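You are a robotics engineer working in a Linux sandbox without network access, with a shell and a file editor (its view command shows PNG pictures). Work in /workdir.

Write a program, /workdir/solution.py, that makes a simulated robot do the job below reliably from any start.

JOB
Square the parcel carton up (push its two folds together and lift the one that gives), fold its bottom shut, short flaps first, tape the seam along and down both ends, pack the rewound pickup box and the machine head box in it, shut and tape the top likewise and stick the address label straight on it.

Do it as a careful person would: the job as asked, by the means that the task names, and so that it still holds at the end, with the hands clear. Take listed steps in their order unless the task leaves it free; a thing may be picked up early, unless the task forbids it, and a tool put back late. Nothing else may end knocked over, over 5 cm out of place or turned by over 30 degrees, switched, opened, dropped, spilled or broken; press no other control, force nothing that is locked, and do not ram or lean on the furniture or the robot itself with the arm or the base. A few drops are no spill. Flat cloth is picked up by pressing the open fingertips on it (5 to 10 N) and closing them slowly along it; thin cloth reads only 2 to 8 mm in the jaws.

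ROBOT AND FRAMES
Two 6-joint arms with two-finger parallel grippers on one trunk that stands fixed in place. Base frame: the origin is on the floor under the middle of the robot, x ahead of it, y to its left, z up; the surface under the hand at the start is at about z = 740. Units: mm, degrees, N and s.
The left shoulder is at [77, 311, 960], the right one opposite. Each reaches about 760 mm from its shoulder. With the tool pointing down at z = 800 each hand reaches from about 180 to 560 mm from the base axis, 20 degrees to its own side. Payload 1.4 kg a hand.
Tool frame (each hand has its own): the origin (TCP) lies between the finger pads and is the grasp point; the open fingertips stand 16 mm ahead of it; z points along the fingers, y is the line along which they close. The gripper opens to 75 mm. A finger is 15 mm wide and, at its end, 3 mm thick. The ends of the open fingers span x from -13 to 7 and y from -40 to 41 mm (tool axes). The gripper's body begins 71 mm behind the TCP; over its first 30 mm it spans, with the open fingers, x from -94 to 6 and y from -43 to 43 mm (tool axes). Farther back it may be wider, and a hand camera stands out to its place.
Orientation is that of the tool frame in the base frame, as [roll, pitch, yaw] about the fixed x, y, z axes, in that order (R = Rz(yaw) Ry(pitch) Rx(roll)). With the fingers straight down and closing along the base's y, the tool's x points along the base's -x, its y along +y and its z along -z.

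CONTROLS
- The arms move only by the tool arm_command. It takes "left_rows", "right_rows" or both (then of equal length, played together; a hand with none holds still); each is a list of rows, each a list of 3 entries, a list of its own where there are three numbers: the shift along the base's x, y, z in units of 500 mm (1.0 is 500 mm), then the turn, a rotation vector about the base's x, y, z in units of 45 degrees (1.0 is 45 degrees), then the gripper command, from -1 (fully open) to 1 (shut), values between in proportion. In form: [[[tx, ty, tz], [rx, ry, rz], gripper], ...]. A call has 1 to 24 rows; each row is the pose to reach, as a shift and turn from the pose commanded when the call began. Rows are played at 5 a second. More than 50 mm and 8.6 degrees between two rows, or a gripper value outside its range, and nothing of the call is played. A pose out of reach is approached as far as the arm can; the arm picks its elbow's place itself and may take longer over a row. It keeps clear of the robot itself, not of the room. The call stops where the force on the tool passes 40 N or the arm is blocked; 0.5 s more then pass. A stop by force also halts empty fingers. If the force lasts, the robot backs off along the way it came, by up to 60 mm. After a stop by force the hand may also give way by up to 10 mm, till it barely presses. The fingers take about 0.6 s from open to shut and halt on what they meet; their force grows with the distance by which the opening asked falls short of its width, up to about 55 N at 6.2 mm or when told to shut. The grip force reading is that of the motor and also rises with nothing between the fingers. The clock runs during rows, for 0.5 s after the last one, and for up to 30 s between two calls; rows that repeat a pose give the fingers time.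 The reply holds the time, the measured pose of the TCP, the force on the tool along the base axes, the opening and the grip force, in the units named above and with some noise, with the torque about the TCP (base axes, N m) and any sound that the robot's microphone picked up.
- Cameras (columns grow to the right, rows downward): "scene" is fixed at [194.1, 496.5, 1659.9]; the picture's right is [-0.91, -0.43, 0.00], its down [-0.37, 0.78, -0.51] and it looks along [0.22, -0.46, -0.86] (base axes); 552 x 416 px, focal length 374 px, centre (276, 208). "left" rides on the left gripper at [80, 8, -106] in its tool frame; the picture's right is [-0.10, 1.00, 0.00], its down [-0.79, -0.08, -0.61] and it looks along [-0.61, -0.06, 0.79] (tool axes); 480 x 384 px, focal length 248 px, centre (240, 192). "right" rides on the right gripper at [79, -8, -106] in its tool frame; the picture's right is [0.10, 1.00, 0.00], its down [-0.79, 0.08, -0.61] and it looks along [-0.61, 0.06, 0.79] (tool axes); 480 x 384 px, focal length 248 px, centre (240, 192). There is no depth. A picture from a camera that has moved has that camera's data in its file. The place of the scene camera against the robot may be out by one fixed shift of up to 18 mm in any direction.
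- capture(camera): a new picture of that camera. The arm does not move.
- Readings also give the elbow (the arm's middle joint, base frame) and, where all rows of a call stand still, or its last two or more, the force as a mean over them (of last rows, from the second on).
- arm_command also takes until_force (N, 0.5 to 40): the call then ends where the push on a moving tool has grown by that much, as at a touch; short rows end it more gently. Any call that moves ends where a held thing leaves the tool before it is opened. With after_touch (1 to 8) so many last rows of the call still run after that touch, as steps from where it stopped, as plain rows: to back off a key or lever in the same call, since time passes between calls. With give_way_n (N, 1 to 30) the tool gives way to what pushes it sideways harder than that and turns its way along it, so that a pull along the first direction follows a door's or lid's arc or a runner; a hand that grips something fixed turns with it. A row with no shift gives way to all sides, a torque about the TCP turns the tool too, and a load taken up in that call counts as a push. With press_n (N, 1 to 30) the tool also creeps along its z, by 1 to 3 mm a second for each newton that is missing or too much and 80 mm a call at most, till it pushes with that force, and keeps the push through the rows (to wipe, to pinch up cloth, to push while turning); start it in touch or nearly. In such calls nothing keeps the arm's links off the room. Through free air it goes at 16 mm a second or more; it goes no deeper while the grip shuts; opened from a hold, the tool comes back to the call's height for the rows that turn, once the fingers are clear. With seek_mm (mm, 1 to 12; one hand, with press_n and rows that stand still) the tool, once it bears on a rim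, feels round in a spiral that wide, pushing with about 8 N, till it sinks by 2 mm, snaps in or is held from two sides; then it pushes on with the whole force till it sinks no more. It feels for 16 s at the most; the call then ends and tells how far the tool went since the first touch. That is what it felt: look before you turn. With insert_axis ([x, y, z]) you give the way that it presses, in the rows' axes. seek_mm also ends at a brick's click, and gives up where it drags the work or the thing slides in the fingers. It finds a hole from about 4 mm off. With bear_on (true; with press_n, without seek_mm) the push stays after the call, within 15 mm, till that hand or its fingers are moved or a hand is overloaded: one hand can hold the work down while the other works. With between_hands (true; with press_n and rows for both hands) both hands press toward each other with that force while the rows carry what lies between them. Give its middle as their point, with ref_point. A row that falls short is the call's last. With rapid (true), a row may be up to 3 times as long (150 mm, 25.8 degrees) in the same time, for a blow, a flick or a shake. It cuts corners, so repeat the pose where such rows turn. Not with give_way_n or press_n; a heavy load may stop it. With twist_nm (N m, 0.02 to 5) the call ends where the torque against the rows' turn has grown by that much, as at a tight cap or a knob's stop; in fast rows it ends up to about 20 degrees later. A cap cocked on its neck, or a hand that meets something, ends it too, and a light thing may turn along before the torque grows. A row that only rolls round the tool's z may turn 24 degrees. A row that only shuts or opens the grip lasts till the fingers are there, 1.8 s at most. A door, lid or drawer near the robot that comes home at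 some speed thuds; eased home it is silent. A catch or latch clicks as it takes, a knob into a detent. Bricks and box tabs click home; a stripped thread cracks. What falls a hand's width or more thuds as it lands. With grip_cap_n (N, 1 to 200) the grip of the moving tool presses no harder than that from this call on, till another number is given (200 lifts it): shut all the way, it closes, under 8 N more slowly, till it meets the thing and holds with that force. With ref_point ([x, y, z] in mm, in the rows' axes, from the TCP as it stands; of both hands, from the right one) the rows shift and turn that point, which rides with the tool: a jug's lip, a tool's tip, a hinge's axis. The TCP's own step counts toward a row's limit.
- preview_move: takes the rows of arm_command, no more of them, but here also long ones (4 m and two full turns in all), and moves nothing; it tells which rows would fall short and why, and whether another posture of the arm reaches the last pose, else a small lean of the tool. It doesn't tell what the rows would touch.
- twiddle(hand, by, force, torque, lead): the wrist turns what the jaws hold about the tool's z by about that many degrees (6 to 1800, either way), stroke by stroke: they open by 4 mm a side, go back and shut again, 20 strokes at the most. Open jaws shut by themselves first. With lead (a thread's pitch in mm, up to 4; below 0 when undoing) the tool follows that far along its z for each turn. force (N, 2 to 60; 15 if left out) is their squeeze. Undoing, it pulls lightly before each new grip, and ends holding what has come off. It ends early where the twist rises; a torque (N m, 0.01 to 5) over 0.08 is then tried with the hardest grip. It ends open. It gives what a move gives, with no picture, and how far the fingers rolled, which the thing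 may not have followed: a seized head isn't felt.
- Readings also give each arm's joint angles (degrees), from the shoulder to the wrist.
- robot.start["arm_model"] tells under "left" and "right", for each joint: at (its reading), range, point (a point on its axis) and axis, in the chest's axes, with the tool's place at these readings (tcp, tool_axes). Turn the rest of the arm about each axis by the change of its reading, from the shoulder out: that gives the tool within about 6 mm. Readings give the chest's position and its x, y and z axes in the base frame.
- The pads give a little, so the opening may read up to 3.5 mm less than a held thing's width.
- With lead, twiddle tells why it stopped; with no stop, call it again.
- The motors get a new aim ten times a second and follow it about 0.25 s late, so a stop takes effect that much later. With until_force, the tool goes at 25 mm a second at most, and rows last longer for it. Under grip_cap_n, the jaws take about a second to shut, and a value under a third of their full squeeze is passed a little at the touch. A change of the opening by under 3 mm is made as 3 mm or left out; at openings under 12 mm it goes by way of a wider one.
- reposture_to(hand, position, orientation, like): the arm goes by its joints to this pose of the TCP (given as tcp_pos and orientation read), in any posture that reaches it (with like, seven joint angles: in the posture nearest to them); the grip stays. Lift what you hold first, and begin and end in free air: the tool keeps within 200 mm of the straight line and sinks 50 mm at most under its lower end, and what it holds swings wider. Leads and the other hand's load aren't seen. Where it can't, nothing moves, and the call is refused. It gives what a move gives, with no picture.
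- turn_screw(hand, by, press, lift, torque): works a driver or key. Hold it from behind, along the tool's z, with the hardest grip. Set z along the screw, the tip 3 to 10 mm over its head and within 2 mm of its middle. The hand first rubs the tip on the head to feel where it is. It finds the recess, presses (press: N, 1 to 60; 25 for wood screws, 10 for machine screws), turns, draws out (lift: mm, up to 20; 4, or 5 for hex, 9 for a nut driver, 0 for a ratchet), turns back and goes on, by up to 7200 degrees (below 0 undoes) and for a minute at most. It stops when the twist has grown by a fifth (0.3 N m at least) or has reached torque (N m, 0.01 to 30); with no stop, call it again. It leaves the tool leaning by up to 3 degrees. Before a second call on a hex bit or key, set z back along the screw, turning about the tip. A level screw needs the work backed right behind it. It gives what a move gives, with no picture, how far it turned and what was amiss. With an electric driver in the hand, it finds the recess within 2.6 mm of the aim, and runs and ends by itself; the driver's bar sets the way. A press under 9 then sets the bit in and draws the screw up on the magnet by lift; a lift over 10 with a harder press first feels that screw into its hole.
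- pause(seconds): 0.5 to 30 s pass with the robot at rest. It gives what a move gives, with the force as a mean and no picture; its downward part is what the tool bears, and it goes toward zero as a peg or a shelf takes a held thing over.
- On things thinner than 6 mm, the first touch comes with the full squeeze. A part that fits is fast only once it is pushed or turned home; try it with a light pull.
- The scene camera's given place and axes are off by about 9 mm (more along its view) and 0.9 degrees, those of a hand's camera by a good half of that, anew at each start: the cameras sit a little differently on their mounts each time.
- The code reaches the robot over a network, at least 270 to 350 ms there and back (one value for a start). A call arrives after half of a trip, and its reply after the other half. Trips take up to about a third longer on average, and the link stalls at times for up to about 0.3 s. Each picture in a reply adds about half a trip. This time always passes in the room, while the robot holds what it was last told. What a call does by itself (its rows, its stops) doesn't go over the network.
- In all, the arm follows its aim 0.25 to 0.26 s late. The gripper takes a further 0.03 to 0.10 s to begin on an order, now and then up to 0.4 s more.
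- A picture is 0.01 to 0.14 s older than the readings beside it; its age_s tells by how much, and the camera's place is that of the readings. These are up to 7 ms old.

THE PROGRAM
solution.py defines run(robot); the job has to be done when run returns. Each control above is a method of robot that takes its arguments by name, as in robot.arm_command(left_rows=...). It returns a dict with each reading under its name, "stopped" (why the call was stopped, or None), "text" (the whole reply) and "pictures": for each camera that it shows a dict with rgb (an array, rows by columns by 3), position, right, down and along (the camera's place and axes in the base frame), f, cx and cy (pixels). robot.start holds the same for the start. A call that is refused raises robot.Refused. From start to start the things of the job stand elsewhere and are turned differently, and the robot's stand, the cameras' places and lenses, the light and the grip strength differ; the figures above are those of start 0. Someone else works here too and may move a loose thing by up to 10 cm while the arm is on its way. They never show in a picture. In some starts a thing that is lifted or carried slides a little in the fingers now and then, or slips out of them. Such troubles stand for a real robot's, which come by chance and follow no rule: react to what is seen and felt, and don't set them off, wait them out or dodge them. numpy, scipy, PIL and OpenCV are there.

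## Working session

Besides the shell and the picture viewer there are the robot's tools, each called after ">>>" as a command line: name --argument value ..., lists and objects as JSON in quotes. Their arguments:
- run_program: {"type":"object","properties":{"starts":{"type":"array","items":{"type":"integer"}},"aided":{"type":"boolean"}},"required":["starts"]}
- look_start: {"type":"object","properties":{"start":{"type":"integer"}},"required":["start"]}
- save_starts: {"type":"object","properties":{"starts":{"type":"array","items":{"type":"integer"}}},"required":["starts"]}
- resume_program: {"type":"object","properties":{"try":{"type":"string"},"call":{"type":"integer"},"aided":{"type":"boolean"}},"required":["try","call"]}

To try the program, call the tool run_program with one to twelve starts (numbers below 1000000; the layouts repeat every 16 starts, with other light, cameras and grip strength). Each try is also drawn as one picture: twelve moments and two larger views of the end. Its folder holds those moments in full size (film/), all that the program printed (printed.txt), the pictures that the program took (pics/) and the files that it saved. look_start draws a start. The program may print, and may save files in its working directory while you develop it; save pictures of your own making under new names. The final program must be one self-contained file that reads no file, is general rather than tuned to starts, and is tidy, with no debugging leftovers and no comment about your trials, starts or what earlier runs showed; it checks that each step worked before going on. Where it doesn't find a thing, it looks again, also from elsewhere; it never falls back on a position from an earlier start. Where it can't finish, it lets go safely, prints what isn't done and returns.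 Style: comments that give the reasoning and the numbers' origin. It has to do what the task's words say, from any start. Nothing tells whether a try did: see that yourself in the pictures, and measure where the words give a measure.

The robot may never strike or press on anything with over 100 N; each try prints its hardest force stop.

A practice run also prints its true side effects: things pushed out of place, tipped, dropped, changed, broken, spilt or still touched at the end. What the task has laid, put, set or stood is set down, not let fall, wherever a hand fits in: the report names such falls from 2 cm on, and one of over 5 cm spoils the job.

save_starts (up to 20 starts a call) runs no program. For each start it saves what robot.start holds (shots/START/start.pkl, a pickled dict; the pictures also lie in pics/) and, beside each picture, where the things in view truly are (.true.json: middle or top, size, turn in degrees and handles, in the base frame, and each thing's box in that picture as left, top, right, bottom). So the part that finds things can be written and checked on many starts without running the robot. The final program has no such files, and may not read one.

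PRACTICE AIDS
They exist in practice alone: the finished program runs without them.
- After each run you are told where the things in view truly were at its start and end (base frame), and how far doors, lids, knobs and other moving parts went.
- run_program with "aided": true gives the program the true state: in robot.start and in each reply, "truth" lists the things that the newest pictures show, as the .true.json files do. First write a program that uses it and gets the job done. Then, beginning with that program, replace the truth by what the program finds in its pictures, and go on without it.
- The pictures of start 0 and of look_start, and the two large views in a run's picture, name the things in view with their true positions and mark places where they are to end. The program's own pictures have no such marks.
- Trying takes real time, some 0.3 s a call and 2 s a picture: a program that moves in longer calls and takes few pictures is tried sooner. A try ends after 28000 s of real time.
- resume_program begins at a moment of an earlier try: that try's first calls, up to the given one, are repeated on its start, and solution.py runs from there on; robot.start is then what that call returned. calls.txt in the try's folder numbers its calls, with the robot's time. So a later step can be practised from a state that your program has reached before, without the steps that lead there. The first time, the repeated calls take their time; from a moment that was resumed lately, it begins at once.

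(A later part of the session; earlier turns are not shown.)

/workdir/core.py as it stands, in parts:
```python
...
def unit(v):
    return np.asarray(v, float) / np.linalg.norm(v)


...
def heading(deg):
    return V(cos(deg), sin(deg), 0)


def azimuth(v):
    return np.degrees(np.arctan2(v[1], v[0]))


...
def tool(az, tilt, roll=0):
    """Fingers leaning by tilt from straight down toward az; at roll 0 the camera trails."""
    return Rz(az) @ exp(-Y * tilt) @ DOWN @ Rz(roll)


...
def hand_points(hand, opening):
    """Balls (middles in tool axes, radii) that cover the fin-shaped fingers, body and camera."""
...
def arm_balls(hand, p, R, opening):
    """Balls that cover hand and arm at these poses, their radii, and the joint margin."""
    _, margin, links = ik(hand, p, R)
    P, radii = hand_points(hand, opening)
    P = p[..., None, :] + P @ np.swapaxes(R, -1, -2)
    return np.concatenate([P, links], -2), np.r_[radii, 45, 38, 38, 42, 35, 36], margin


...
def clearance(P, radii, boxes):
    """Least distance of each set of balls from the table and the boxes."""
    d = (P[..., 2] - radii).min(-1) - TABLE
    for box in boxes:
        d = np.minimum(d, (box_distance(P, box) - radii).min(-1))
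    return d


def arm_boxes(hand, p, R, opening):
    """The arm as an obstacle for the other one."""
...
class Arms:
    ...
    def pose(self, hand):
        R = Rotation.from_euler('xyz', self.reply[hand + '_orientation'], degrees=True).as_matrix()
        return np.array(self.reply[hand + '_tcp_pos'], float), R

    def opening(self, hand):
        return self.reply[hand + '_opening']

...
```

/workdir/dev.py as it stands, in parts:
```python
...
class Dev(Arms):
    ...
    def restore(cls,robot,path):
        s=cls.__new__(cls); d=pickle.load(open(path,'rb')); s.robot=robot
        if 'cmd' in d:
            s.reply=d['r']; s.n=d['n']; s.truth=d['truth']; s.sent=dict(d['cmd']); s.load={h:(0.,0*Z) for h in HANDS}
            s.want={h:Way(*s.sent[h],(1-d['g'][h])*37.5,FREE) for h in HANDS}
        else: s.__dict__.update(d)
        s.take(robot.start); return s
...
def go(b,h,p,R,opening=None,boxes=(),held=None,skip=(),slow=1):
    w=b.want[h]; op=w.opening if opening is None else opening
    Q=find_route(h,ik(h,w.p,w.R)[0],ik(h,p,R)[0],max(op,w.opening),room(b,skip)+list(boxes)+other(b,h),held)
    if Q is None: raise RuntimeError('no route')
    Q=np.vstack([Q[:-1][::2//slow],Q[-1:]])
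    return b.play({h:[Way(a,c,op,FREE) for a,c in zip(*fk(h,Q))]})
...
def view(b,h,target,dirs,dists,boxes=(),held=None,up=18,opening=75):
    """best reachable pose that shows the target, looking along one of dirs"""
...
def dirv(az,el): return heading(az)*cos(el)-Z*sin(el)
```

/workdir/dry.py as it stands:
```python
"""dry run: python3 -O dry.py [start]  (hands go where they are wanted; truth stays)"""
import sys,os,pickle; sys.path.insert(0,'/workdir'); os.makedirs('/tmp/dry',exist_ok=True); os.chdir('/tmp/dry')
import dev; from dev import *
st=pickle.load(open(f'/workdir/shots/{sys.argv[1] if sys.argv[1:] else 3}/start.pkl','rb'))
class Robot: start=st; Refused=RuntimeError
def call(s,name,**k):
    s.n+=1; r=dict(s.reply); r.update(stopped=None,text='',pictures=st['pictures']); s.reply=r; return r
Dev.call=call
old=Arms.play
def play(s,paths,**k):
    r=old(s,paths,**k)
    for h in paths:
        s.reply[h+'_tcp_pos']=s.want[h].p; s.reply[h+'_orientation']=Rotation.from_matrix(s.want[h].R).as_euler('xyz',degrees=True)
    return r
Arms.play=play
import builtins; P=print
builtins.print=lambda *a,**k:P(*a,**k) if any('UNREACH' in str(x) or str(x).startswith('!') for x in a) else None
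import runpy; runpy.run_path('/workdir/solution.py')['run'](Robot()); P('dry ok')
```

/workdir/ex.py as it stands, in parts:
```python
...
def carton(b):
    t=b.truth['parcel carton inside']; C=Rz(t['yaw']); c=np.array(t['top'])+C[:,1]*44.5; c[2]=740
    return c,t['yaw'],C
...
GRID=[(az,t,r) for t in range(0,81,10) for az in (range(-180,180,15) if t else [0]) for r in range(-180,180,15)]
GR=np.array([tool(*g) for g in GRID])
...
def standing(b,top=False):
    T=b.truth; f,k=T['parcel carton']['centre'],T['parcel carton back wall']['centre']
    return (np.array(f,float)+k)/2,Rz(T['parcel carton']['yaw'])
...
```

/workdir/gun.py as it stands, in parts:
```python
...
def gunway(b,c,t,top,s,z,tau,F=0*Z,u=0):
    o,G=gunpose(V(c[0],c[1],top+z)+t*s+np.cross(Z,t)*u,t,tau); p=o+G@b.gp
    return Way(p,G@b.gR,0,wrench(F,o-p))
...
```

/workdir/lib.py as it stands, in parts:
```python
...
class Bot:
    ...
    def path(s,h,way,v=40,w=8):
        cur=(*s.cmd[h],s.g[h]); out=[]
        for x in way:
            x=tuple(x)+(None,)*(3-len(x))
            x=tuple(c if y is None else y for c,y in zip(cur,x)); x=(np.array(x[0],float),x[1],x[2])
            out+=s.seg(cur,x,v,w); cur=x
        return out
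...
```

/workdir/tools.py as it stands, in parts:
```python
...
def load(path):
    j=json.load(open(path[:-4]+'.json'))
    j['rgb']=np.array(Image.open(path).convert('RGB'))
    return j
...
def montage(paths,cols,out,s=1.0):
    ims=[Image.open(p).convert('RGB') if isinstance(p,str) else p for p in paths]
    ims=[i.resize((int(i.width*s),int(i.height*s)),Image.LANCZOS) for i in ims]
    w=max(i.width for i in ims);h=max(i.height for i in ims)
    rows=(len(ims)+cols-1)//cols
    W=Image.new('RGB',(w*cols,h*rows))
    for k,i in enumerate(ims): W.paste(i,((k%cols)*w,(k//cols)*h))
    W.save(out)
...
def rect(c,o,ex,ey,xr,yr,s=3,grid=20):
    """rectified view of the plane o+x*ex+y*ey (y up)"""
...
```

View /workdir/v/a.png

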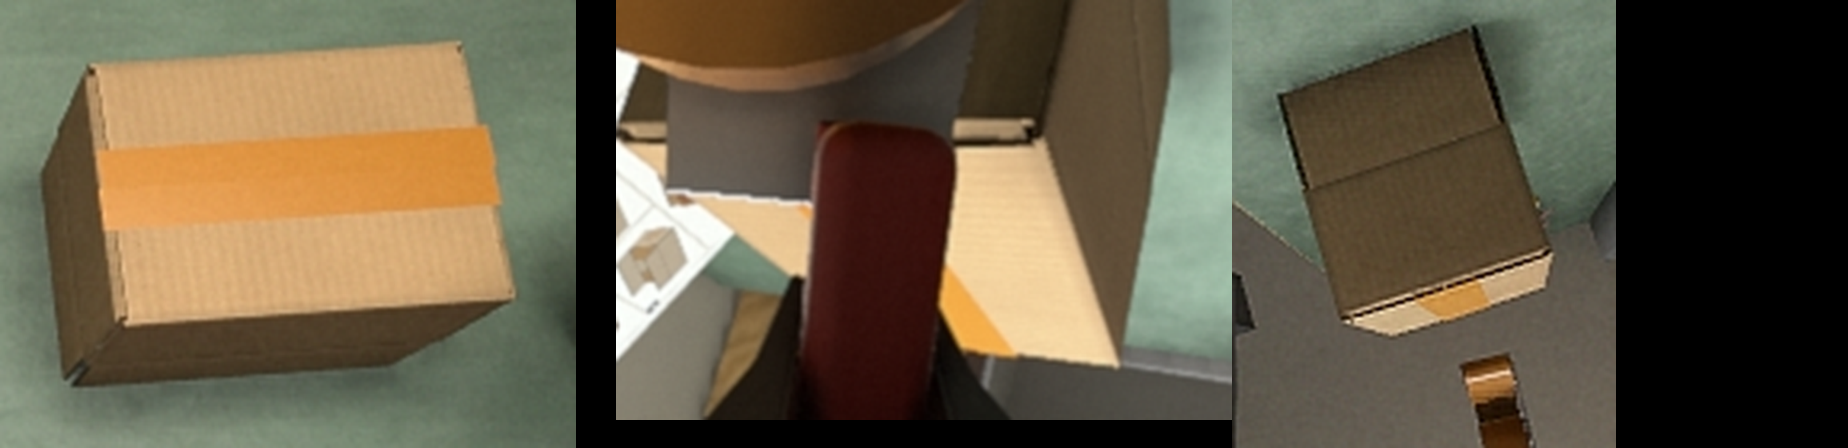

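```bash
cd /workdir
cat >> gun.py <<'E'
def gun_boxes(o,G):
    return [Box(o+G@V(-107,60,0),G,(110,110,60)),Box(o+G@V(-30,12,0),G,(84,50,60)),Box(o+G@V(-228,34.5,0),G,(136,26,34))]
def find_hold(c,t,top,ways,gp,gR,ss=(-60,-20,20,60,90),fs=(45,62)):
    obst=[]
    for w in ways:
        G=w.R@gR.T; obst+=gun_boxes(w.p-G@gp,G)+[Box(x.c,x.R,np.array(x.size)+30) for x in arm_boxes('right',w.p,w.R,25)]
    out=[]; RR=GR[[i for i,g in enumerate(GRID) if g[1]<=50]]; GG=[g for g in GRID if g[1]<=50]
    for s in ss:
        for f in fs:
            tip=V(c[0],c[1],top)+t*s-np.cross(Z,t)*f; p=tip-RR@TIP; m=ik('left',p,RR)[1]; I=np.where(m>6)[0]
            if not len(I): continue
            Q,r,_=arm_balls('left',p[I],RR[I],0); d=clearance(Q,r,obst+BODY)
            far=np.r_[hand_points('left',0)[0][:,2]<-30,[True]*6]; d=np.minimum(d,(Q[...,2]-r-top)[:,far].min(1)+10)
            sc=np.minimum(d,m[I]*2); j=sc.argmax(); out.append((sc[j].round(),s,f,GG[I[j]],d[j].round(),m[I[j]].round(),p[I[j]],RR[I[j]]))
    return sorted(out,key=lambda x:-x[0])
E
python3 - <<'E'
import sys; sys.path.insert(0,'/workdir')
from gun import *
class R_: start={}
b=Dev.restore(R_,'/workdir/runs/052_start3/state_end.pkl'); c,C=standing(b); t=-C[:,0]; top=919
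print(b.gp)
for tau in 42,30,15,0:
    ways=[gunway(b,c,t,top,*a) for a in[(100,11,tau),(124,0,tau),(124,-60,tau)]]
    print(tau,[ik('right',w.p,w.R)[1].round() for w in ways])
    for x in find_hold(c,t,top,ways,b.gp,b.gR)[:3]: print('   ',x[:6])
E
```

```text
[-196.4   34.    -2.9]
42 [np.float64(15.0), np.float64(14.0), np.float64(14.0)]
    (np.float64(-23.0), 20, 62, (0, 50, 150), np.float64(-23.0), np.float64(7.0))
    (np.float64(-24.0), -20, 45, (-15, 50, 120), np.float64(-24.0), np.float64(7.0))
    (np.float64(-25.0), 60, 62, (15, 50, -180), np.float64(-25.0), np.float64(6.0))
30 [np.float64(10.0), np.float64(9.0), np.float64(9.0)]
    (np.float64(-54.0), 90, 45, (-75, 40, -90), np.float64(-54.0), np.float64(37.0))
    (np.float64(-56.0), 60, 62, (15, 50, -180), np.float64(-56.0), np.float64(6.0))
    (np.float64(-57.0), -20, 45, (-15, 50, 135), np.float64(-57.0), np.float64(12.0))
15 [np.float64(4.0), np.float64(2.0), np.float64(3.0)]
    (np.float64(-30.0), 90, 45, (-45, 40, 0), np.float64(-30.0), np.float64(40.0))
    (np.float64(-31.0), 90, 62, (-45, 40, -45), np.float64(-31.0), np.float64(41.0))
    (np.float64(-36.0), 60, 45, (-45, 40, -45), np.float64(-36.0), np.float64(37.0))
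0 [np.float64(-1.0), np.float64(-2.0), np.float64(-2.0)]
    (np.float64(19.0), 20, 45, (-15, 40, -45), np.float64(19.0), np.float64(16.0))
    (np.float64(18.0), -20, 45, (-45, 50, -45), np.float64(18.0), np.float64(29.0))
    (np.float64(18.0), -20, 62, (-45, 50, -45), np.float64(18.0), np.float64(24.0))
```

```bash
cd /workdir; cat tab.py; python3 tab.py
```

```text
import json,glob,pickle
for i in range(16):
    th={}
    for c in ('scene','left','right'):
        for t in json.load(open(f'shots/{i}/pics/000_{c}.true.json'))['things']:
            th[t['name']]=t
    d=pickle.load(open(f'shots/{i}/start.pkl','rb'))
    print('---',i,d['left_tcp_pos'],d['right_tcp_pos'],d['chest position'],'cam',[round(float(x)) for x in d['pictures']['scene']['position']],round(d['pictures']['scene']['f']))
    for n,t in th.items():
        if 'flap' in n or 'wall' in n:
            if i not in (3,12): continue
        t=dict(t); t.pop('box',0); t.pop('name')
        if i not in (3,12):
            if 'board' in n: continue
            print('  ',n,t.get('centre',t.get('top')),t.get('size'),t.get('yaw'))
        else: print('  ',n,t)
--- 0 [263.7, 457.5, 968.1] [304.1, -137.5, 969.5] [0.2, -0.0, 959.9] cam [194, 496, 1660] 374
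   rewound pickup box [609.0, 105.0, 772.0] [110.0, 52.0, 40.0] -174.0
   parcel carton inside [478.0, -128.0, 818.0] [208.0, 138.0] -108.0
   machine head box [600.0, 195.0, 769.0] [125.0, 50.0, 35.0] -174.0
   address label [450.0, 135.0, 827.0] [76.0, 114.0, 0.0] 96.0
   label feeder [424.0, 132.0, 789.0] [120.0, 118.0, 75.0] 96.0
--- 1 [286.0, 423.5, 966.1] [344.7, -193.0, 969.4] [0.1, 0.0, 960.1] cam [151, 199, 1790] 503
   rewound pickup box [526.0, 109.0, 772.0] [110.0, 52.0, 40.0] -144.0
   parcel carton inside [356.0, -224.0, 818.0] [208.0, 138.0] -83.0
   machine head box [473.0, 182.0, 769.0] [125.0, 50.0, 35.0] -144.0
   address label [374.0, 55.0, 827.0] [76.0, 114.0, 0.0] 126.0
   label feeder [353.0, 40.0, 789.0] [120.0, 118.0, 75.0] 126.0
   carton leaflet [738.0, -289.0, 873.0] [420.0, 193.0, 265.0] -91.0
--- 2 [283.4, 431.8, 968.4] [286.6, -172.1, 990.7] [-0.0, -0.1, 960.2] cam [217, -311, 1796] 454
   rewound pickup box [447.0, 72.0, 772.0] [110.0, 52.0, 40.0] 86.0
   parcel carton inside [395.0, -196.0, 818.0] [208.0, 138.0] -125.0
   machine head box [537.0, 66.0, 769.0] [125.0, 50.0, 35.0] 86.0
   address label [502.0, 223.0, 827.0] [76.0, 114.0, 0.0] -4.0
   label feeder [504.0, 249.0, 789.0] [120.0, 118.0, 75.0] -4.0
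--- 3 [327.7, 223.2, 969.5] [322.0, -91.1, 969.1] [-0.0, -0.1, 960.1] cam [96, 63, 1733] 472
   parcel carton {'centre': [375.0, -42.0, 742.0], 'size': [220.0, 101.0, 4.0], 'yaw': -99.0, 'tilt': 0, 'foot_top_z': [740.0, 743.0]}
   rewound pickup box {'centre': [441.0, 300.0, 772.0], 'size': [110.0, 52.0, 40.0], 'yaw': 10.0, 'tilt': 0, 'foot_top_z': [752.0, 792.0]}
   parcel carton inside {'top': [331.0, -35.0, 818.0], 'size': [208.0, 138.0], 'yaw': -99.0}
   machine head box {'centre': [458.0, 211.0, 769.0], 'size': [125.0, 50.0, 35.0], 'yaw': 10.0, 'tilt': 0, 'foot_top_z': [752.0, 787.0]}
   address label {'centre': [602.0, 283.0, 827.0], 'size': [76.0, 114.0, 0.0], 'yaw': -80.0, 'tilt': 0, 'foot_top_z': [826.0, 828.0]}
   parcel carton front bottom flap {'centre': [288.0, -28.0, 742.0], 'handles': [[264.0, 12.0, 742.0]], 'moves': 'turns', 'axis': [0.16, 0.99, 0.0], 'pivot': [325.0, -34.0, 742.0], 'now': 0.0, 'shut_open': [90.0, 0.0]}
   parcel carton left bottom flap {'centre': [297.0, 6.0, 748.0], 'handles': [[264.0, -13.0, 749.0]], 'moves': 'turns', 'axis': [-0.16, -0.99, 0.03], 'pivot': [335.0, 0.0, 748.0], 'now': 0.0, 'shut_open': [90.0, 0.0]}
   parcel carton left wall {'centre': [381.0, -7.0, 748.0], 'moves': 'turns', 'axis': [-0.99, 0.16, 0.0], 'pivot': [369.0, -81.0, 749.0], 'now': 2.0, 'shut_open': [90.0, 0.0]}
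   parcel carton back bottom flap {'centre': [264.0, -176.0, 751.0], 'handles': [[229.0, -206.0, 751.0]], 'moves': 'turns', 'axis': [-0.16, -0.99, 0.0], 'pivot': [302.0, -182.0, 751.0], 'now': 0.0, 'shut_open': [90.0, 0.0]}
   parcel carton back wall {'centre': [352.0, -190.0, 751.0], 'moves': 'turns', 'axis': [-0.99, 0.16, 0.0], 'pivot': [334.0, -298.0, 749.0], 'now': 178.0, 'shut_open': [90.0, 0.0]}
   parcel carton front top flap {'centre': [463.0, -56.0, 742.0], 'handles': [[492.0, -60.0, 742.0]], 'moves': 'turns', 'axis': [-0.16, -0.99, 0.0], 'pivot': [425.0, -50.0, 742.0], 'now': 0.0, 'shut_open': [90.0, 0.0]}
   parcel carton left top flap {'centre': [465.0, -20.0, 748.0], 'handles': [[494.0, -25.0, 748.0]], 'moves': 'turns', 'axis': [0.16, 0.99, -0.03], 'pivot': [427.0, -14.0, 748.0], 'now': 0.0, 'shut_open': [90.0, 0.0]}
   parcel carton back top flap {'centre': [439.0, -204.0, 751.0], 'handles': [[469.0, -208.0, 751.0]], 'moves': 'turns', 'axis': [0.16, 0.99, 0.0], 'pivot': [402.0, -198.0, 751.0], 'now': 0.0, 'shut_open': [90.0, 0.0]}
   olive work board {'centre': [536.0, 271.0, 746.0], 'size': [200.0, 320.0, 12.0], 'yaw': -80.0, 'tilt': 0, 'foot_top_z': [740.0, 752.0]}
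   label feeder {'centre': [628.0, 288.0, 789.0], 'size': [120.0, 118.0, 75.0], 'yaw': -80.0, 'tilt': 0, 'foot_top_z': [752.0, 827.0]}
   red tape gun {'centre': [434.0, -450.0, 769.0], 'size': [307.0, 125.0, 58.0], 'yaw': -22.0, 'tilt': 0, 'foot_top_z': [740.0, 798.0], 'handles': [[341.0, -431.0, 769.0]]}
--- 4 [284.5, 178.6, 1012.1] [304.8, -128.1, 969.6] [0.0, -0.2, 960.2] cam [-30, -44, 2098] 572
   parcel carton [458.0, -96.0, 742.0] [220.0, 101.0, 4.0] -78.0
   rewound pickup box [414.0, 144.0, 772.0] [110.0, 52.0, 40.0] 111.0
   parcel carton inside [414.0, -105.0, 818.0] [208.0, 138.0] -78.0
   machine head box [498.0, 176.0, 769.0] [125.0, 50.0, 35.0] 111.0
   address label [401.0, 305.0, 827.0] [76.0, 114.0, 0.0] 21.0
   label feeder [392.0, 329.0, 789.0] [120.0, 118.0, 75.0] 21.0
   red tape gun [441.0, -420.0, 769.0] [307.0, 125.0, 58.0] -7.0
--- 5 [266.2, 458.4, 1021.2] [300.4, -147.3, 969.5] [0.2, -0.2, 960.0] cam [120, 298, 2129] 572
   rewound pickup box [504.0, 95.0, 772.0] [110.0, 52.0, 40.0] 162.0
   parcel carton inside [418.0, -137.0, 818.0] [208.0, 138.0] -86.0
   machine head box [531.0, 181.0, 769.0] [125.0, 50.0, 35.0] 162.0
   address label [370.0, 186.0, 827.0] [76.0, 114.0, 0.0] 72.0
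   label feeder [345.0, 194.0, 789.0] [120.0, 118.0, 75.0] 72.0
--- 6 [316.4, 235.6, 1006.4] [318.7, -98.4, 969.4] [0.0, 0.0, 960.0] cam [-113, -918, 2092] 572
   parcel carton [381.0, -53.0, 742.0] [220.0, 101.0, 4.0] -95.0
   rewound pickup box [420.0, 296.0, 772.0] [110.0, 52.0, 40.0] 6.0
   parcel carton inside [337.0, -49.0, 818.0] [208.0, 138.0] -95.0
   machine head box [429.0, 206.0, 769.0] [125.0, 50.0, 35.0] 6.0
   address label [579.0, 266.0, 827.0] [76.0, 114.0, 0.0] -84.0
   label feeder [605.0, 269.0, 789.0] [120.0, 118.0, 75.0] -84.0
   carton leaflet [691.0, -92.0, 873.0] [420.0, 193.0, 265.0] -88.0
--- 7 [234.4, 496.5, 969.6] [270.6, -38.8, 969.3] [-0.2, 0.0, 960.1] cam [224, -197, 1753] 460
   parcel carton [463.0, -60.0, 742.0] [220.0, 101.0, 4.0] -76.0
   rewound pickup box [531.0, 327.0, 772.0] [110.0, 52.0, 40.0] -8.0
   parcel carton inside [420.0, -71.0, 818.0] [208.0, 138.0] -76.0
   machine head box [519.0, 238.0, 769.0] [125.0, 50.0, 35.0] -8.0
   address label [679.0, 261.0, 827.0] [76.0, 114.0, 0.0] -98.0
--- 8 [282.8, 431.6, 989.0] [324.3, -223.1, 969.4] [-0.2, 0.2, 959.9] cam [550, -897, 1407] 429
   rewound pickup box [594.0, 130.0, 772.0] [110.0, 52.0, 40.0] 28.0
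   parcel carton inside [512.0, -234.0, 818.0] [208.0, 138.0] -112.0
   machine head box [635.0, 50.0, 769.0] [125.0, 50.0, 35.0] 28.0
   address label [752.0, 162.0, 827.0] [76.0, 114.0, 0.0] -62.0
--- 9 [271.3, 449.2, 968.9] [300.1, -144.9, 1017.9] [0.1, 0.1, 959.9] cam [303, 229, 1801] 439
   parcel carton [551.0, -177.0, 742.0] [220.0, 101.0, 4.0] -94.0
   rewound pickup box [479.0, 205.0, 772.0] [110.0, 52.0, 40.0] -15.0
   parcel carton inside [506.0, -174.0, 818.0] [208.0, 138.0] -94.0
   machine head box [455.0, 118.0, 769.0] [125.0, 50.0, 35.0] -15.0
   address label [617.0, 121.0, 827.0] [76.0, 114.0, 0.0] -105.0
--- 10 [233.7, 495.1, 968.1] [258.5, -87.6, 1023.4] [-0.1, -0.0, 960.0] cam [67, -651, 1445] 489
   rewound pickup box [610.0, 256.0, 772.0] [110.0, 52.0, 40.0] -147.0
   parcel carton inside [360.0, -75.0, 818.0] [208.0, 138.0] -86.0
   machine head box [561.0, 332.0, 769.0] [125.0, 50.0, 35.0] -147.0
   address label [456.0, 210.0, 827.0] [76.0, 114.0, 0.0] 123.0
   label feeder [434.0, 195.0, 789.0] [120.0, 118.0, 75.0] 123.0
--- 11 [248.1, 482.3, 999.7] [319.2, -98.9, 969.7] [0.0, -0.1, 959.9] cam [220, 225, 1792] 427
   rewound pickup box [510.0, 299.0, 772.0] [110.0, 52.0, 40.0] -98.0
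   parcel carton inside [420.0, -112.0, 818.0] [208.0, 138.0] -110.0
   machine head box [421.0, 311.0, 769.0] [125.0, 50.0, 35.0] -98.0
   address label [445.0, 152.0, 827.0] [76.0, 114.0, 0.0] 172.0
   label feeder [441.0, 126.0, 789.0] [120.0, 118.0, 75.0] 172.0
--- 12 [300.4, 398.3, 967.6] [333.7, -258.7, 969.3] [0.1, -0.0, 960.0] cam [185, -142, 1829] 379
   rewound pickup box {'centre': [421.0, -23.0, 772.0], 'size': [110.0, 52.0, 40.0], 'yaw': 131.0, 'tilt': 0, 'foot_top_z': [752.0, 792.0]}
   parcel carton inside {'top': [343.0, -240.0, 818.0], 'size': [208.0, 138.0], 'yaw': -90.0}
   machine head box {'centre': [490.0, 36.0, 769.0], 'size': [125.0, 50.0, 35.0], 'yaw': 131.0, 'tilt': 0, 'foot_top_z': [752.0, 787.0]}
   address label {'centre': [354.0, 124.0, 827.0], 'size': [76.0, 114.0, 0.0], 'yaw': 41.0, 'tilt': 0, 'foot_top_z': [826.0, 828.0]}
   parcel carton left bottom flap {'centre': [303.0, -205.0, 748.0], 'handles': [[273.0, -229.0, 749.0]], 'moves': 'turns', 'axis': [0.0, -1.0, 0.03], 'pivot': [341.0, -205.0, 748.0], 'now': 0.0, 'shut_open': [90.0, 0.0]}
   parcel carton front bottom flap {'centre': [299.0, -240.0, 742.0], 'handles': [[269.0, -204.0, 742.0]], 'moves': 'turns', 'axis': [0.0, 1.0, 0.0], 'pivot': [337.0, -240.0, 742.0], 'now': 0.0, 'shut_open': [90.0, 0.0]}
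   parcel carton left wall {'centre': [388.0, -205.0, 748.0], 'moves': 'turns', 'axis': [-1.0, 0.0, 0.0], 'pivot': [388.0, -280.0, 749.0], 'now': 2.0, 'shut_open': [90.0, 0.0]}
   parcel carton back bottom flap {'centre': [299.0, -390.0, 751.0], 'handles': [[269.0, -426.0, 751.0]], 'moves': 'turns', 'axis': [0.0, -1.0, 0.0], 'pivot': [337.0, -390.0, 751.0], 'now': 0.0, 'shut_open': [90.0, 0.0]}
   parcel carton back wall {'centre': [388.0, -390.0, 751.0], 'moves': 'turns', 'axis': [-1.0, 0.0, 0.0], 'pivot': [388.0, -500.0, 749.0], 'now': 178.0, 'shut_open': [90.0, 0.0]}
   parcel carton left top flap {'centre': [473.0, -205.0, 748.0], 'handles': [[503.0, -205.0, 748.0]], 'moves': 'turns', 'axis': [0.0, 1.0, -0.03], 'pivot': [435.0, -205.0, 748.0], 'now': 0.0, 'shut_open': [90.0, 0.0]}
   parcel carton front top flap {'centre': [477.0, -240.0, 742.0], 'handles': [[507.0, -240.0, 742.0]], 'moves': 'turns', 'axis': [0.0, -1.0, 0.0], 'pivot': [439.0, -240.0, 742.0], 'now': 0.0, 'shut_open': [90.0, 0.0]}
   parcel carton back top flap {'centre': [477.0, -390.0, 751.0], 'handles': [[507.0, -390.0, 751.0]], 'moves': 'turns', 'axis': [0.0, 1.0, 0.0], 'pivot': [439.0, -390.0, 751.0], 'now': 0.0, 'shut_open': [90.0, 0.0]}
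   label feeder {'centre': [337.0, 143.0, 789.0], 'size': [120.0, 118.0, 75.0], 'yaw': 41.0, 'tilt': 0, 'foot_top_z': [752.0, 827.0]}
   olive work board {'centre': [398.0, 73.0, 746.0], 'size': [200.0, 320.0, 12.0], 'yaw': 41.0, 'tilt': 0, 'foot_top_z': [740.0, 752.0]}
   carton leaflet {'centre': [728.0, -310.0, 873.0], 'size': [420.0, 193.0, 265.0], 'yaw': -90.0, 'tilt': 0, 'foot_top_z': [740.0, 1005.0]}
   red tape gun {'centre': [428.0, -630.0, 769.0], 'size': [307.0, 125.0, 58.0], 'yaw': 0.0, 'tilt': 0, 'foot_top_z': [740.0, 798.0], 'handles': [[334.0, -647.0, 769.0]]}
--- 13 [215.4, 510.8, 969.4] [267.0, -60.8, 969.0] [-0.1, 0.1, 960.1] cam [215, 239, 1814] 550
   parcel carton [493.0, -21.0, 742.0] [220.0, 101.0, 4.0] -90.0
   rewound pickup box [606.0, 382.0, 772.0] [110.0, 52.0, 40.0] -90.0
   parcel carton inside [448.0, -21.0, 818.0] [208.0, 138.0] -90.0
   machine head box [516.0, 382.0, 769.0] [125.0, 50.0, 35.0] -90.0
   address label [561.0, 227.0, 827.0] [76.0, 114.0, 0.0] 180.0
   label feeder [561.0, 201.0, 789.0] [120.0, 118.0, 75.0] 180.0
--- 14 [257.6, 466.0, 1023.7] [300.9, -146.1, 969.1] [-0.0, 0.0, 960.0] cam [229, -150, 1806] 505
   rewound pickup box [482.0, 269.0, 772.0] [110.0, 52.0, 40.0] -91.0
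   parcel carton inside [366.0, -146.0, 818.0] [208.0, 138.0] -106.0
   machine head box [393.0, 271.0, 769.0] [125.0, 50.0, 35.0] -91.0
   address label [435.0, 115.0, 827.0] [76.0, 114.0, 0.0] 179.0
   label feeder [434.0, 89.0, 789.0] [120.0, 118.0, 75.0] 179.0
--- 15 [246.7, 479.1, 1009.4] [261.1, -82.8, 1013.4] [0.1, 0.0, 960.0] cam [265, 265, 1779] 525
   parcel carton [468.0, -90.0, 742.0] [220.0, 101.0, 4.0] -68.0
   rewound pickup box [516.0, 191.0, 772.0] [110.0, 52.0, 40.0] 80.0
   parcel carton inside [427.0, -107.0, 818.0] [208.0, 138.0] -68.0
   machine head box [604.0, 175.0, 769.0] [125.0, 50.0, 35.0] 80.0
   address label [588.0, 335.0, 827.0] [76.0, 114.0, 0.0] -10.0
   label feeder [593.0, 361.0, 789.0] [120.0, 118.0, 75.0] -10.0
```

```bash
cd /workdir; python3 - <<'E'
from tools import *
from PIL import ImageDraw
ims=[]
for k in range(16):
    c=load(f'shots/{k}/pics/000_scene.png')
    im=rect(c,(0,0,740),(0,-1,0),(1,0,0),(-560,860),(100,950),s=0.3,grid=0)
    d=ImageDraw.Draw(im); d.text((3,3),str(k),fill=(255,255,0))
    for x in (200,400,600,800):
        for y in (-600,-400,-200,0,200,400):
            u,v=(560-y)*.3,(950-x)*.3; d.ellipse((u-1.5,v-1.5,u+1.5,v+1.5),fill=(255,0,0) if y==0 else (0,255,255))
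    ims.append(im)
montage(ims,4,'v/a.png')
E
```

```text
(no output)
```

View /workdir/v/a.png

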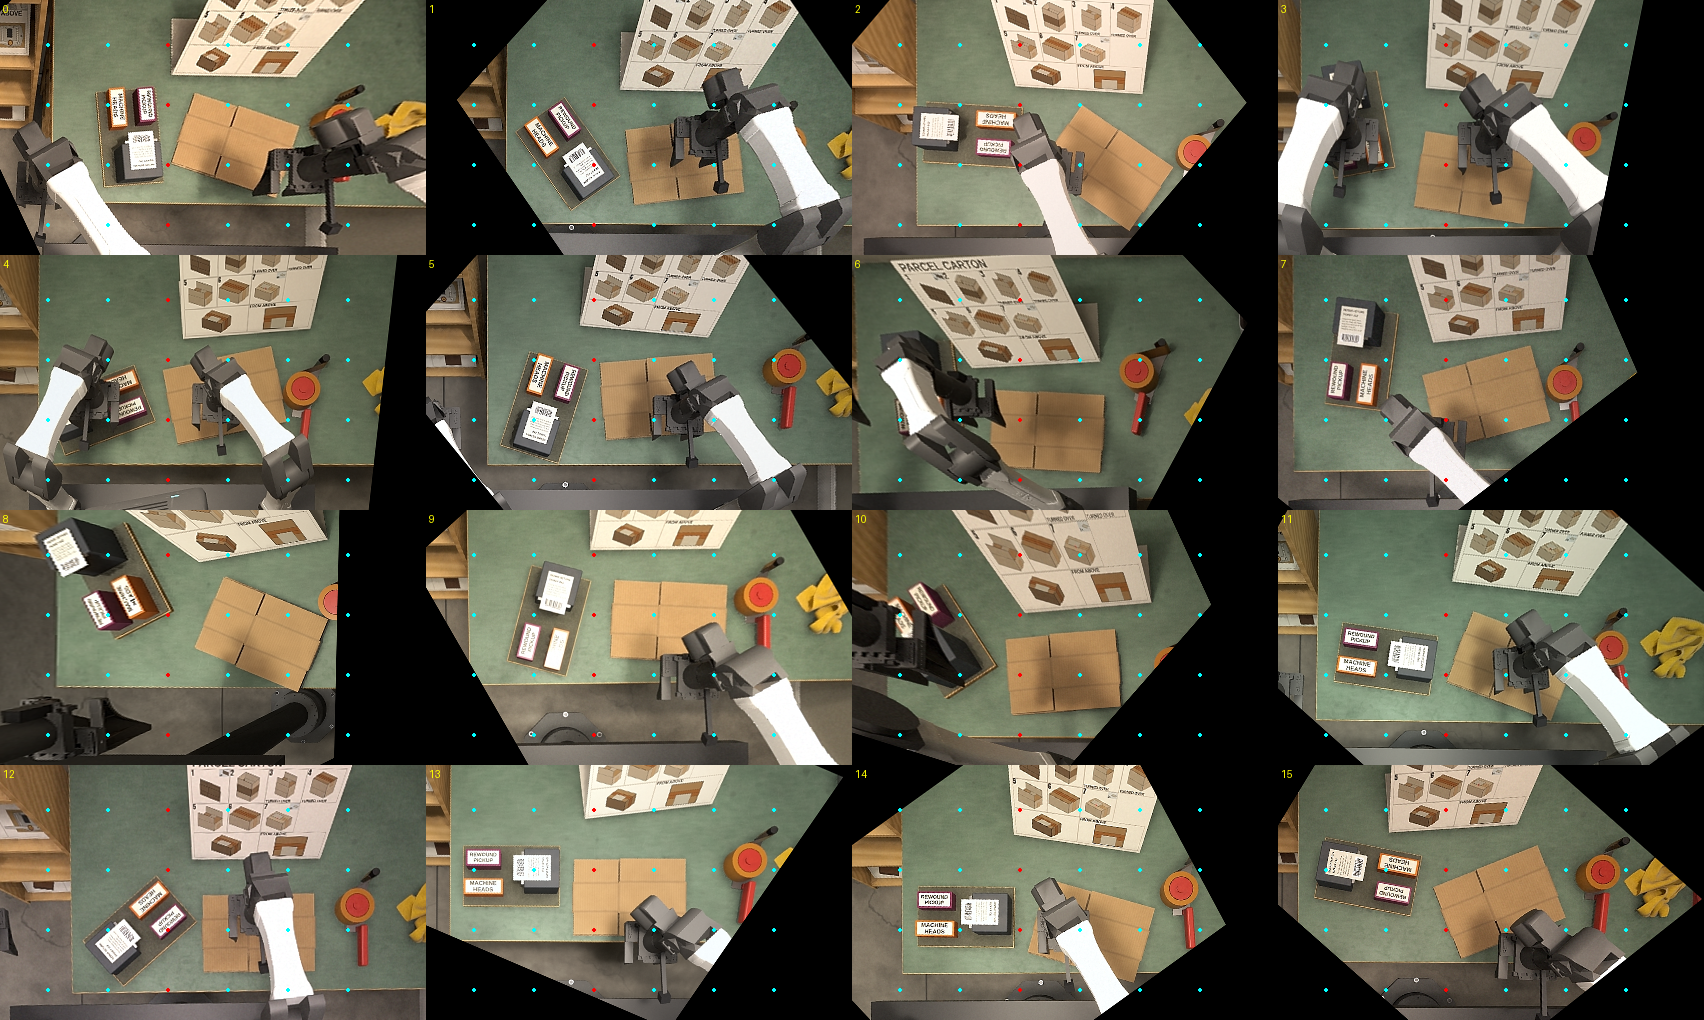

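```bash
cd /workdir; cat > sv.py <<'E'
from gun import *
import time,json
def park(b,targets,hands=HANDS,boxes=()):
    eye=np.array(b.robot.start['pictures']['scene']['position']) if 'scene' in b.robot.start.get('pictures',{}) else b.eye
    D=np.array([unit(t-eye) for t in targets]); P={}
    for h in hands:
        s=1 if h=='left' else -1
        C=[(BASE[h]+heading(s*a)*r+Z*z,tool(s*a,t)) for a in range(-20,81,10) for r,z,t in[(215,0,0),(260,30,10),(200,-40,0)]]
        p,R=map(np.array,zip(*C)); Q,r,m=arm_balls(h,p,R,75); d=Q-eye
        gap=(np.linalg.norm(np.cross(d[:,:,None],D),axis=-1).min(-1)-r)
        q=ik(h,p,R)[0]; q0=ik(h,*b.want[h][:2])[0]
        sc=-np.maximum(30-gap,0).sum(1)/3-np.abs(q-q0).max(1)*.2-1e3*(m<4); i=sc.argmax()
        P[h]=[Way(*fk(h,q0+(q[i]-q0)*t),75,FREE) for t in np.linspace(0,1,2+int(np.abs(q[i]-q0).max()/7))[1:]]
        print(h,'park',q[i].round(),sc[i].round())
    b.play(P)
E
cat > solution.py <<'E'
import sys; sys.path.insert(0,'/workdir')
from sv import *
def run(robot):
    t0=time.time(); b=Dev(robot); b.verbose=False; log_=[]
    def cap(c,tag):
        pic=b.cap(c); log_.append(dict(tag=tag,cam=c,pic=pic,pose={h:b.pose(h) for h in HANDS},opening={h:b.opening(h) for h in HANDS},truth=b.reply.get('truth')))
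    park(b,[V(x,y,760) for x in(300,450,600) for y in range(-550,400,100)]); cap('scene','park')
    c,yaw,C=carton(b); m=c+C[:,0]*75
    def look(h,target,d,tag):
        a=azimuth(target-BASE[h]); p,R=view(b,h,target,[dirv(a,e) for e in(80,70,60,50)],[d,d-30],up=14); go(b,h,p,R,75); cap(h,tag)
    look('right',m,380,'carton')
    g=b.truth.get('red tape gun'); look('right',np.array(g['centre'],float) if g else V(m[0],m[1]-350,769),340,'gun')
    look('left',c,380,'carton')
    look('left',(np.array(b.truth['rewound pickup box']['centre'])+b.truth['address label']['centre'])/2,330,'board')
    cap('scene','end')
    pickle.dump(dict(log=log_,truth=b.truth),open('survey.pkl','wb'))
    print('real',round(t0%10000),round(time.time()%10000),'sim',b.reply['time'])
E
python3 - <<'E'
s=open('/workdir/dry.py').read()
print('truth' in s)
E
```

```text
True
```

>>> run_program --starts '[8,12,13]' --aided true

```text
start 8: the program ran to its end; ended at 31 s after 13 calls; force stops 0; side effects: none; picture: runs/054_start8/film.png
truly, at the start (base frame, mm): rewound pickup box middle [594.0, 130.0, 772.0], turned 28.0 degrees; parcel carton inside top [512.0, -234.0, 818.0], turned -112.0 degrees; machine head box middle [635.0, 50.0, 769.0], turned 28.0 degrees; address label middle [752.0, 162.0, 827.0], turned -62.0 degrees; parcel carton front bottom flap middle [471.0, -217.0, 742.0], turned to 0.0 degrees (shut 90.0, open 0.0); parcel carton back bottom flap middle [415.0, -356.0, 751.0], turned to 0.0 degrees (shut 90.0, open 0.0); parcel carton left bottom flap middle [488.0, -186.0, 748.0], turned to 0.0 degrees (shut 90.0, open 0.0); parcel carton right bottom flap middle [405.0, -390.0, 744.0], turned to -0.0 degrees (shut 90.0, open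 0.0); parcel carton back wall middle [497.0, -389.0, 751.0], turned to 178.0 degrees (shut 90.0, open 0.0); parcel carton left wall middle [567.0, -218.0, 748.0], turned to 2.0 degrees (shut 90.0, open 0.0); parcel carton right wall middle [484.0, -422.0, 744.0], turned to 2.0 degrees (shut 90.0, open 0.0); parcel carton left top flap middle [645.0, -250.0, 748.0], turned to 0.0 degrees (shut 90.0, open 0.0); parcel carton front top flap middle [636.0, -284.0, 742.0], turned to 0.0 degrees (shut 90.0, open 0.0); parcel carton back top flap middle [580.0, -423.0, 751.0], turned to 0.0 degrees (shut 90.0, open 0.0); parcel carton right top flap middle [563.0, -454.0, 744.0], turned to -0.0 degrees (shut 90.0, open 0.0)
truly, at the end (base frame, mm): rewound pickup box middle [594.0, 130.0, 772.0], turned 28.0 degrees; parcel carton inside top [512.0, -234.0, 818.0], turned -112.0 degrees; machine head box middle [635.0, 50.0, 769.0], turned 28.0 degrees; address label middle [752.0, 162.0, 827.0], turned -62.0 degrees; red tape gun middle [587.0, -592.0, 769.0], turned 0.0 degrees; olive work board middle [692.0, 131.0, 746.0], turned -62.0 degrees; parcel carton right top flap middle [563.0, -454.0, 744.0], turned to -0.0 degrees (shut 90.0, open 0.0); label feeder middle [775.0, 174.0, 789.0], turned -62.0 degrees; parcel carton back top flap middle [580.0, -423.0, 751.0], turned to 0.0 degrees (shut 90.0, open 0.0); parcel carton back wall middle [497.0, -389.0, 751.0], turned to 178.0 degrees (shut 90.0, open 0.0); parcel carton back bottom flap middle [415.0, -356.0, 751.0], turned to 0.0 degrees (shut 90.0, open 0.0); polishing cloth middle [596.0, -830.0, 758.0], its own corners [[530.0, -766.0, 741.0], [501.0, -846.0, 763.0], [652.0, -826.0, 741.0], [621.0, -724.0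, 741.0]], 25% lying open; parcel carton front top flap middle [636.0, -284.0, 742.0], turned to 0.0 degrees (shut 90.0, open 0.0); parcel carton left bottom flap middle [488.0, -186.0, 748.0], turned to 0.0 degrees (shut 90.0, open 0.0); parcel carton left wall middle [567.0, -218.0, 748.0], turned to 2.0 degrees (shut 90.0, open 0.0); parcel carton left top flap middle [645.0, -250.0, 748.0], turned to 0.0 degrees (shut 90.0, open 0.0)
truly, parts that move: parcel carton front bottom flap turns from 90 (shut) to 0 (open) degrees: 0 at the start, 0 to 0 on the way, 0 at the end; parcel carton back bottom flap turns from 90 (shut) to 0 (open) degrees: 0 at the start, 0 to 0 on the way, 0 at the end; parcel carton left bottom flap turns from 90 (shut) to 0 (open) degrees: 0 at the start, 0 to 0 on the way, 0 at the end; parcel carton right bottom flap turns from 90 (shut) to 0 (open) degrees: -0 at the start, -0 to -0 on the way, -0 at the end; parcel carton back wall turns from 90 (shut) to 0 (open) degrees: 178 at the start, 178 to 178 on the way, 178 at the end; parcel carton left wall turns from 90 (shut) to 0 (open) degrees: 2 at the start, 2 to 2 on the way, 2 at the end; parcel carton right wall turns from 90 (shut) to 0 (open) degrees: 2 at the start, 2 to 2 on the way, 2 at the end; parcel carton left top flap turns from 90 (shut) to 0 (open) degrees: 0 at the start, 0 to 0 on the way, 0 at the end
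left park [ 40.  -3. 112.  71.   0.   0.] -5.0
right park [ 20.  -3. 112.  71.   0.   0.] -3.0
view right 18.0 182.0
view right 22.0 139.0
view left 19.0 136.0
view left 16.0 134.0
real 3592 3628 sim 29.2

start 12: the program ran to its end; ended at 28 s after 12 calls; force stops 0; side effects: none; picture: runs/054_start12/film.png
truly, at the start (base frame, mm): rewound pickup box middle [421.0, -23.0, 772.0], turned 131.0 degrees; parcel carton inside top [343.0, -240.0, 818.0], turned -90.0 degrees; machine head box middle [490.0, 36.0, 769.0], turned 131.0 degrees; address label middle [354.0, 124.0, 827.0], turned 41.0 degrees; parcel carton left bottom flap middle [303.0, -205.0, 748.0], turned to 0.0 degrees (shut 90.0, open 0.0); parcel carton front bottom flap middle [299.0, -240.0, 742.0], turned to 0.0 degrees (shut 90.0, open 0.0); parcel carton left wall middle [388.0, -205.0, 748.0], turned to 2.0 degrees (shut 90.0, open 0.0); parcel carton back bottom flap middle [299.0, -390.0, 751.0], turned to 0.0 degrees (shut 90.0, open 0.0); parcel carton back wall middle [388.0, -390.0, 751.0], turned to 178.0 degrees (shut 90.0, open 0.0); parcel carton left top flap middle [473.0, -205.0, 748.0], turned to 0.0 degrees (shut 90.0, open 0.0); parcel carton front top flap middle [477.0, -240.0, 742.0], turned to 0.0 degrees (shut 90.0, open 0.0); parcel carton back top flap middle [477.0, -390.0, 751.0], turned to 0.0 degrees (shut 90.0, open 0.0); label feeder middle [337.0, 143.0, 789.0], turned 41.0 degrees; olive work board middle [398.0, 73.0, 746.0], turned 41.0 degrees; carton leaflet middle [728.0, -310.0, 873.0], turned -90.0 degrees; red tape gun middle [428.0, -630.0, 769.0], turned 0.0 degrees
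truly, at the end (base frame, mm): parcel carton middle [388.0, -240.0, 742.0], turned -90.0 degrees; rewound pickup box middle [421.0, -23.0, 772.0], turned 131.0 degrees; parcel carton inside top [343.0, -240.0, 818.0], turned -90.0 degrees; machine head box middle [490.0, 36.0, 769.0], turned 131.0 degrees; address label middle [354.0, 124.0, 827.0], turned 41.0 degrees; label feeder middle [337.0, 143.0, 789.0], turned 41.0 degrees; red tape gun middle [428.0, -630.0, 769.0], turned 0.0 degrees; olive work board middle [398.0, 73.0, 746.0], turned 41.0 degrees; parcel carton right wall middle [388.0, -425.0, 744.0], turned to 2.0 degrees (shut 90.0, open 0.0); parcel carton right bottom flap middle [303.0, -425.0, 744.0], turned to -0.0 degrees (shut 90.0, open 0.0); parcel carton right top flap middle [473.0, -425.0, 744.0], turned to -0.0 degrees (shut 90.0, open 0.0); parcel carton back wall middle [388.0, -390.0, 751.0], turned to 178.0 degrees (shut 90.0, open 0.0); parcel carton back bottom flap middle [299.0, -390.0, 751.0], turned to 0.0 degrees (shut 90.0, open 0.0); parcel carton back top flap middle [477.0, -390.0, 751.0], turned to 0.0 degrees (shut 90.0, open 0.0); polishing cloth middle [446.0, -880.0, 758.0], its own corners [[380.0, -816.0, 741.0], [351.0, -896.0, 763.0], [502.0, -876.0, 741.0], [471.0, -774.0, 741.0]], 25% lying open; parcel carton left bottom flap middle [303.0, -205.0, 748.0], turned to 0.0 degrees (shut 90.0, open 0.0)
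truly, parts that move: parcel carton left bottom flap turns from 90 (shut) to 0 (open) degrees: 0 at the start, 0 to 0 on the way, 0 at the end; parcel carton front bottom flap turns from 90 (shut) to 0 (open) degrees: 0 at the start, 0 to 0 on the way, 0 at the end; parcel carton left wall turns from 90 (shut) to 0 (open) degrees: 2 at the start, 2 to 2 on the way, 2 at the end; parcel carton back bottom flap turns from 90 (shut) to 0 (open) degrees: 0 at the start, 0 to 0 on the way, 0 at the end; parcel carton back wall turns from 90 (shut) to 0 (open) degrees: 178 at the start, 178 to 178 on the way, 178 at the end; parcel carton left top flap turns from 90 (shut) to 0 (open) degrees: 0 at the start, 0 to 0 on the way, 0 at the end; parcel carton front top flap turns from 90 (shut) to 0 (open) degrees: 0 at the start, 0 to 0 on the way, 0 at the end; parcel carton back top flap turns from 90 (shut) to 0 (open) degrees: 0 at the start, 0 to 0 on the way, 0 at the end
left park [ 10.  -2. 104.  69.   0.   0.] -4.0
right park [-60.  -3. 112.  71.   0.  -0.] -14.0
view right 19.0 134.0
view right 23.0 155.0
view left 17.0 74.0
view left 16.0 124.0
real 3592 3627 sim 26.5

start 13: the program ran to its end; ended at 34 s after 13 calls; force stops 0; side effects: none; picture: runs/054_start13/film.png
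truly, at the start (base frame, mm): parcel carton middle [493.0, -21.0, 742.0], turned -90.0 degrees; rewound pickup box middle [606.0, 382.0, 772.0], turned -90.0 degrees; parcel carton inside top [448.0, -21.0, 818.0], turned -90.0 degrees; machine head box middle [516.0, 382.0, 769.0], turned -90.0 degrees; address label middle [561.0, 227.0, 827.0], turned 180.0 degrees; parcel carton front bottom flap middle [404.0, -21.0, 742.0], turned to 0.0 degrees (shut 90.0, open 0.0); parcel carton left bottom flap middle [408.0, 15.0, 748.0], turned to 0.0 degrees (shut 90.0, open 0.0); parcel carton back bottom flap middle [404.0, -170.0, 751.0], turned to 0.0 degrees (shut 90.0, open 0.0); parcel carton left wall middle [493.0, 14.0, 748.0], turned to 2.0 degrees (shut 90.0, open 0.0); parcel carton back wall middle [493.0, -171.0, 751.0], turned to 178.0 degrees (shut 90.0, open 0.0); parcel carton left top flap middle [578.0, 14.0, 748.0], turned to 0.0 degrees (shut 90.0, open 0.0); parcel carton front top flap middle [582.0, -21.0, 742.0], turned to 0.0 degrees (shut 90.0, open 0.0); parcel carton back top flap middle [582.0, -171.0, 751.0], turned to 0.0 degrees (shut 90.0, open 0.0); label feeder middle [561.0, 201.0, 789.0], turned 180.0 degrees
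truly, at the end (base frame, mm): parcel carton middle [493.0, -21.0, 742.0], turned -90.0 degrees; rewound pickup box middle [606.0, 382.0, 772.0], turned -90.0 degrees; parcel carton inside top [448.0, -21.0, 818.0], turned -90.0 degrees; machine head box middle [516.0, 382.0, 769.0], turned -90.0 degrees; address label middle [561.0, 227.0, 827.0], turned 180.0 degrees; label feeder middle [561.0, 201.0, 789.0], turned 180.0 degrees; red tape gun middle [562.0, -463.0, 769.0], turned -8.0 degrees; olive work board middle [561.0, 294.0, 746.0], turned 180.0 degrees; parcel carton right wall middle [493.0, -206.0, 744.0], turned to 2.0 degrees (shut 90.0, open 0.0); parcel carton right top flap middle [578.0, -206.0, 744.0], turned to -0.0 degrees (shut 90.0, open 0.0); parcel carton back wall middle [493.0, -171.0, 751.0], turned to 178.0 degrees (shut 90.0, open 0.0); parcel carton back top flap middle [582.0, -171.0, 751.0], turned to 0.0 degrees (shut 90.0, open 0.0); polishing cloth middle [596.0, -680.0, 758.0], its own corners [[530.0, -616.0, 741.0], [502.0, -696.0, 763.0], [652.0, -676.0, 741.0], [621.0, -574.0, 741.0]], 25% lying open; parcel carton back bottom flap middle [404.0, -170.0, 751.0], turned to 0.0 degrees (shut 90.0, open 0.0); parcel carton left wall middle [493.0, 14.0, 748.0], turned to 2.0 degrees (shut 90.0, open 0.0); parcel carton left top flap middle [578.0, 14.0, 748.0], turned to 0.0 degrees (shut 90.0, open 0.0)
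truly, parts that move: parcel carton front bottom flap turns from 90 (shut) to 0 (open) degrees: 0 at the start, 0 to 0 on the way, 0 at the end; parcel carton left bottom flap turns from 90 (shut) to 0 (open) degrees: 0 at the start, 0 to 0 on the way, 0 at the end; parcel carton back bottom flap turns from 90 (shut) to 0 (open) degrees: 0 at the start, 0 to 0 on the way, 0 at the end; parcel carton left wall turns from 90 (shut) to 0 (open) degrees: 2 at the start, 2 to 2 on the way, 2 at the end; parcel carton back wall turns from 90 (shut) to 0 (open) degrees: 178 at the start, 178 to 178 on the way, 178 at the end; parcel carton left top flap turns from 90 (shut) to 0 (open) degrees: 0 at the start, 0 to 0 on the way, 0 at the end; parcel carton front top flap turns from 90 (shut) to 0 (open) degrees: 0 at the start, 0 to 0 on the way, 0 at the end; parcel carton back top flap turns from 90 (shut) to 0 (open) degrees: 0 at the start, 0 to 0 on the way, 0 at the end
left park [ 30.  -3. 112.  71.   0.   0.] -9.0
right park [-40.  -2. 104.  69.  -0.  -0.] -17.0
view right 24.0 196.0
view right 22.0 128.0
view left 22.0 130.0
view left 23.0 147.0
real 3592 3634 sim 32.7
```

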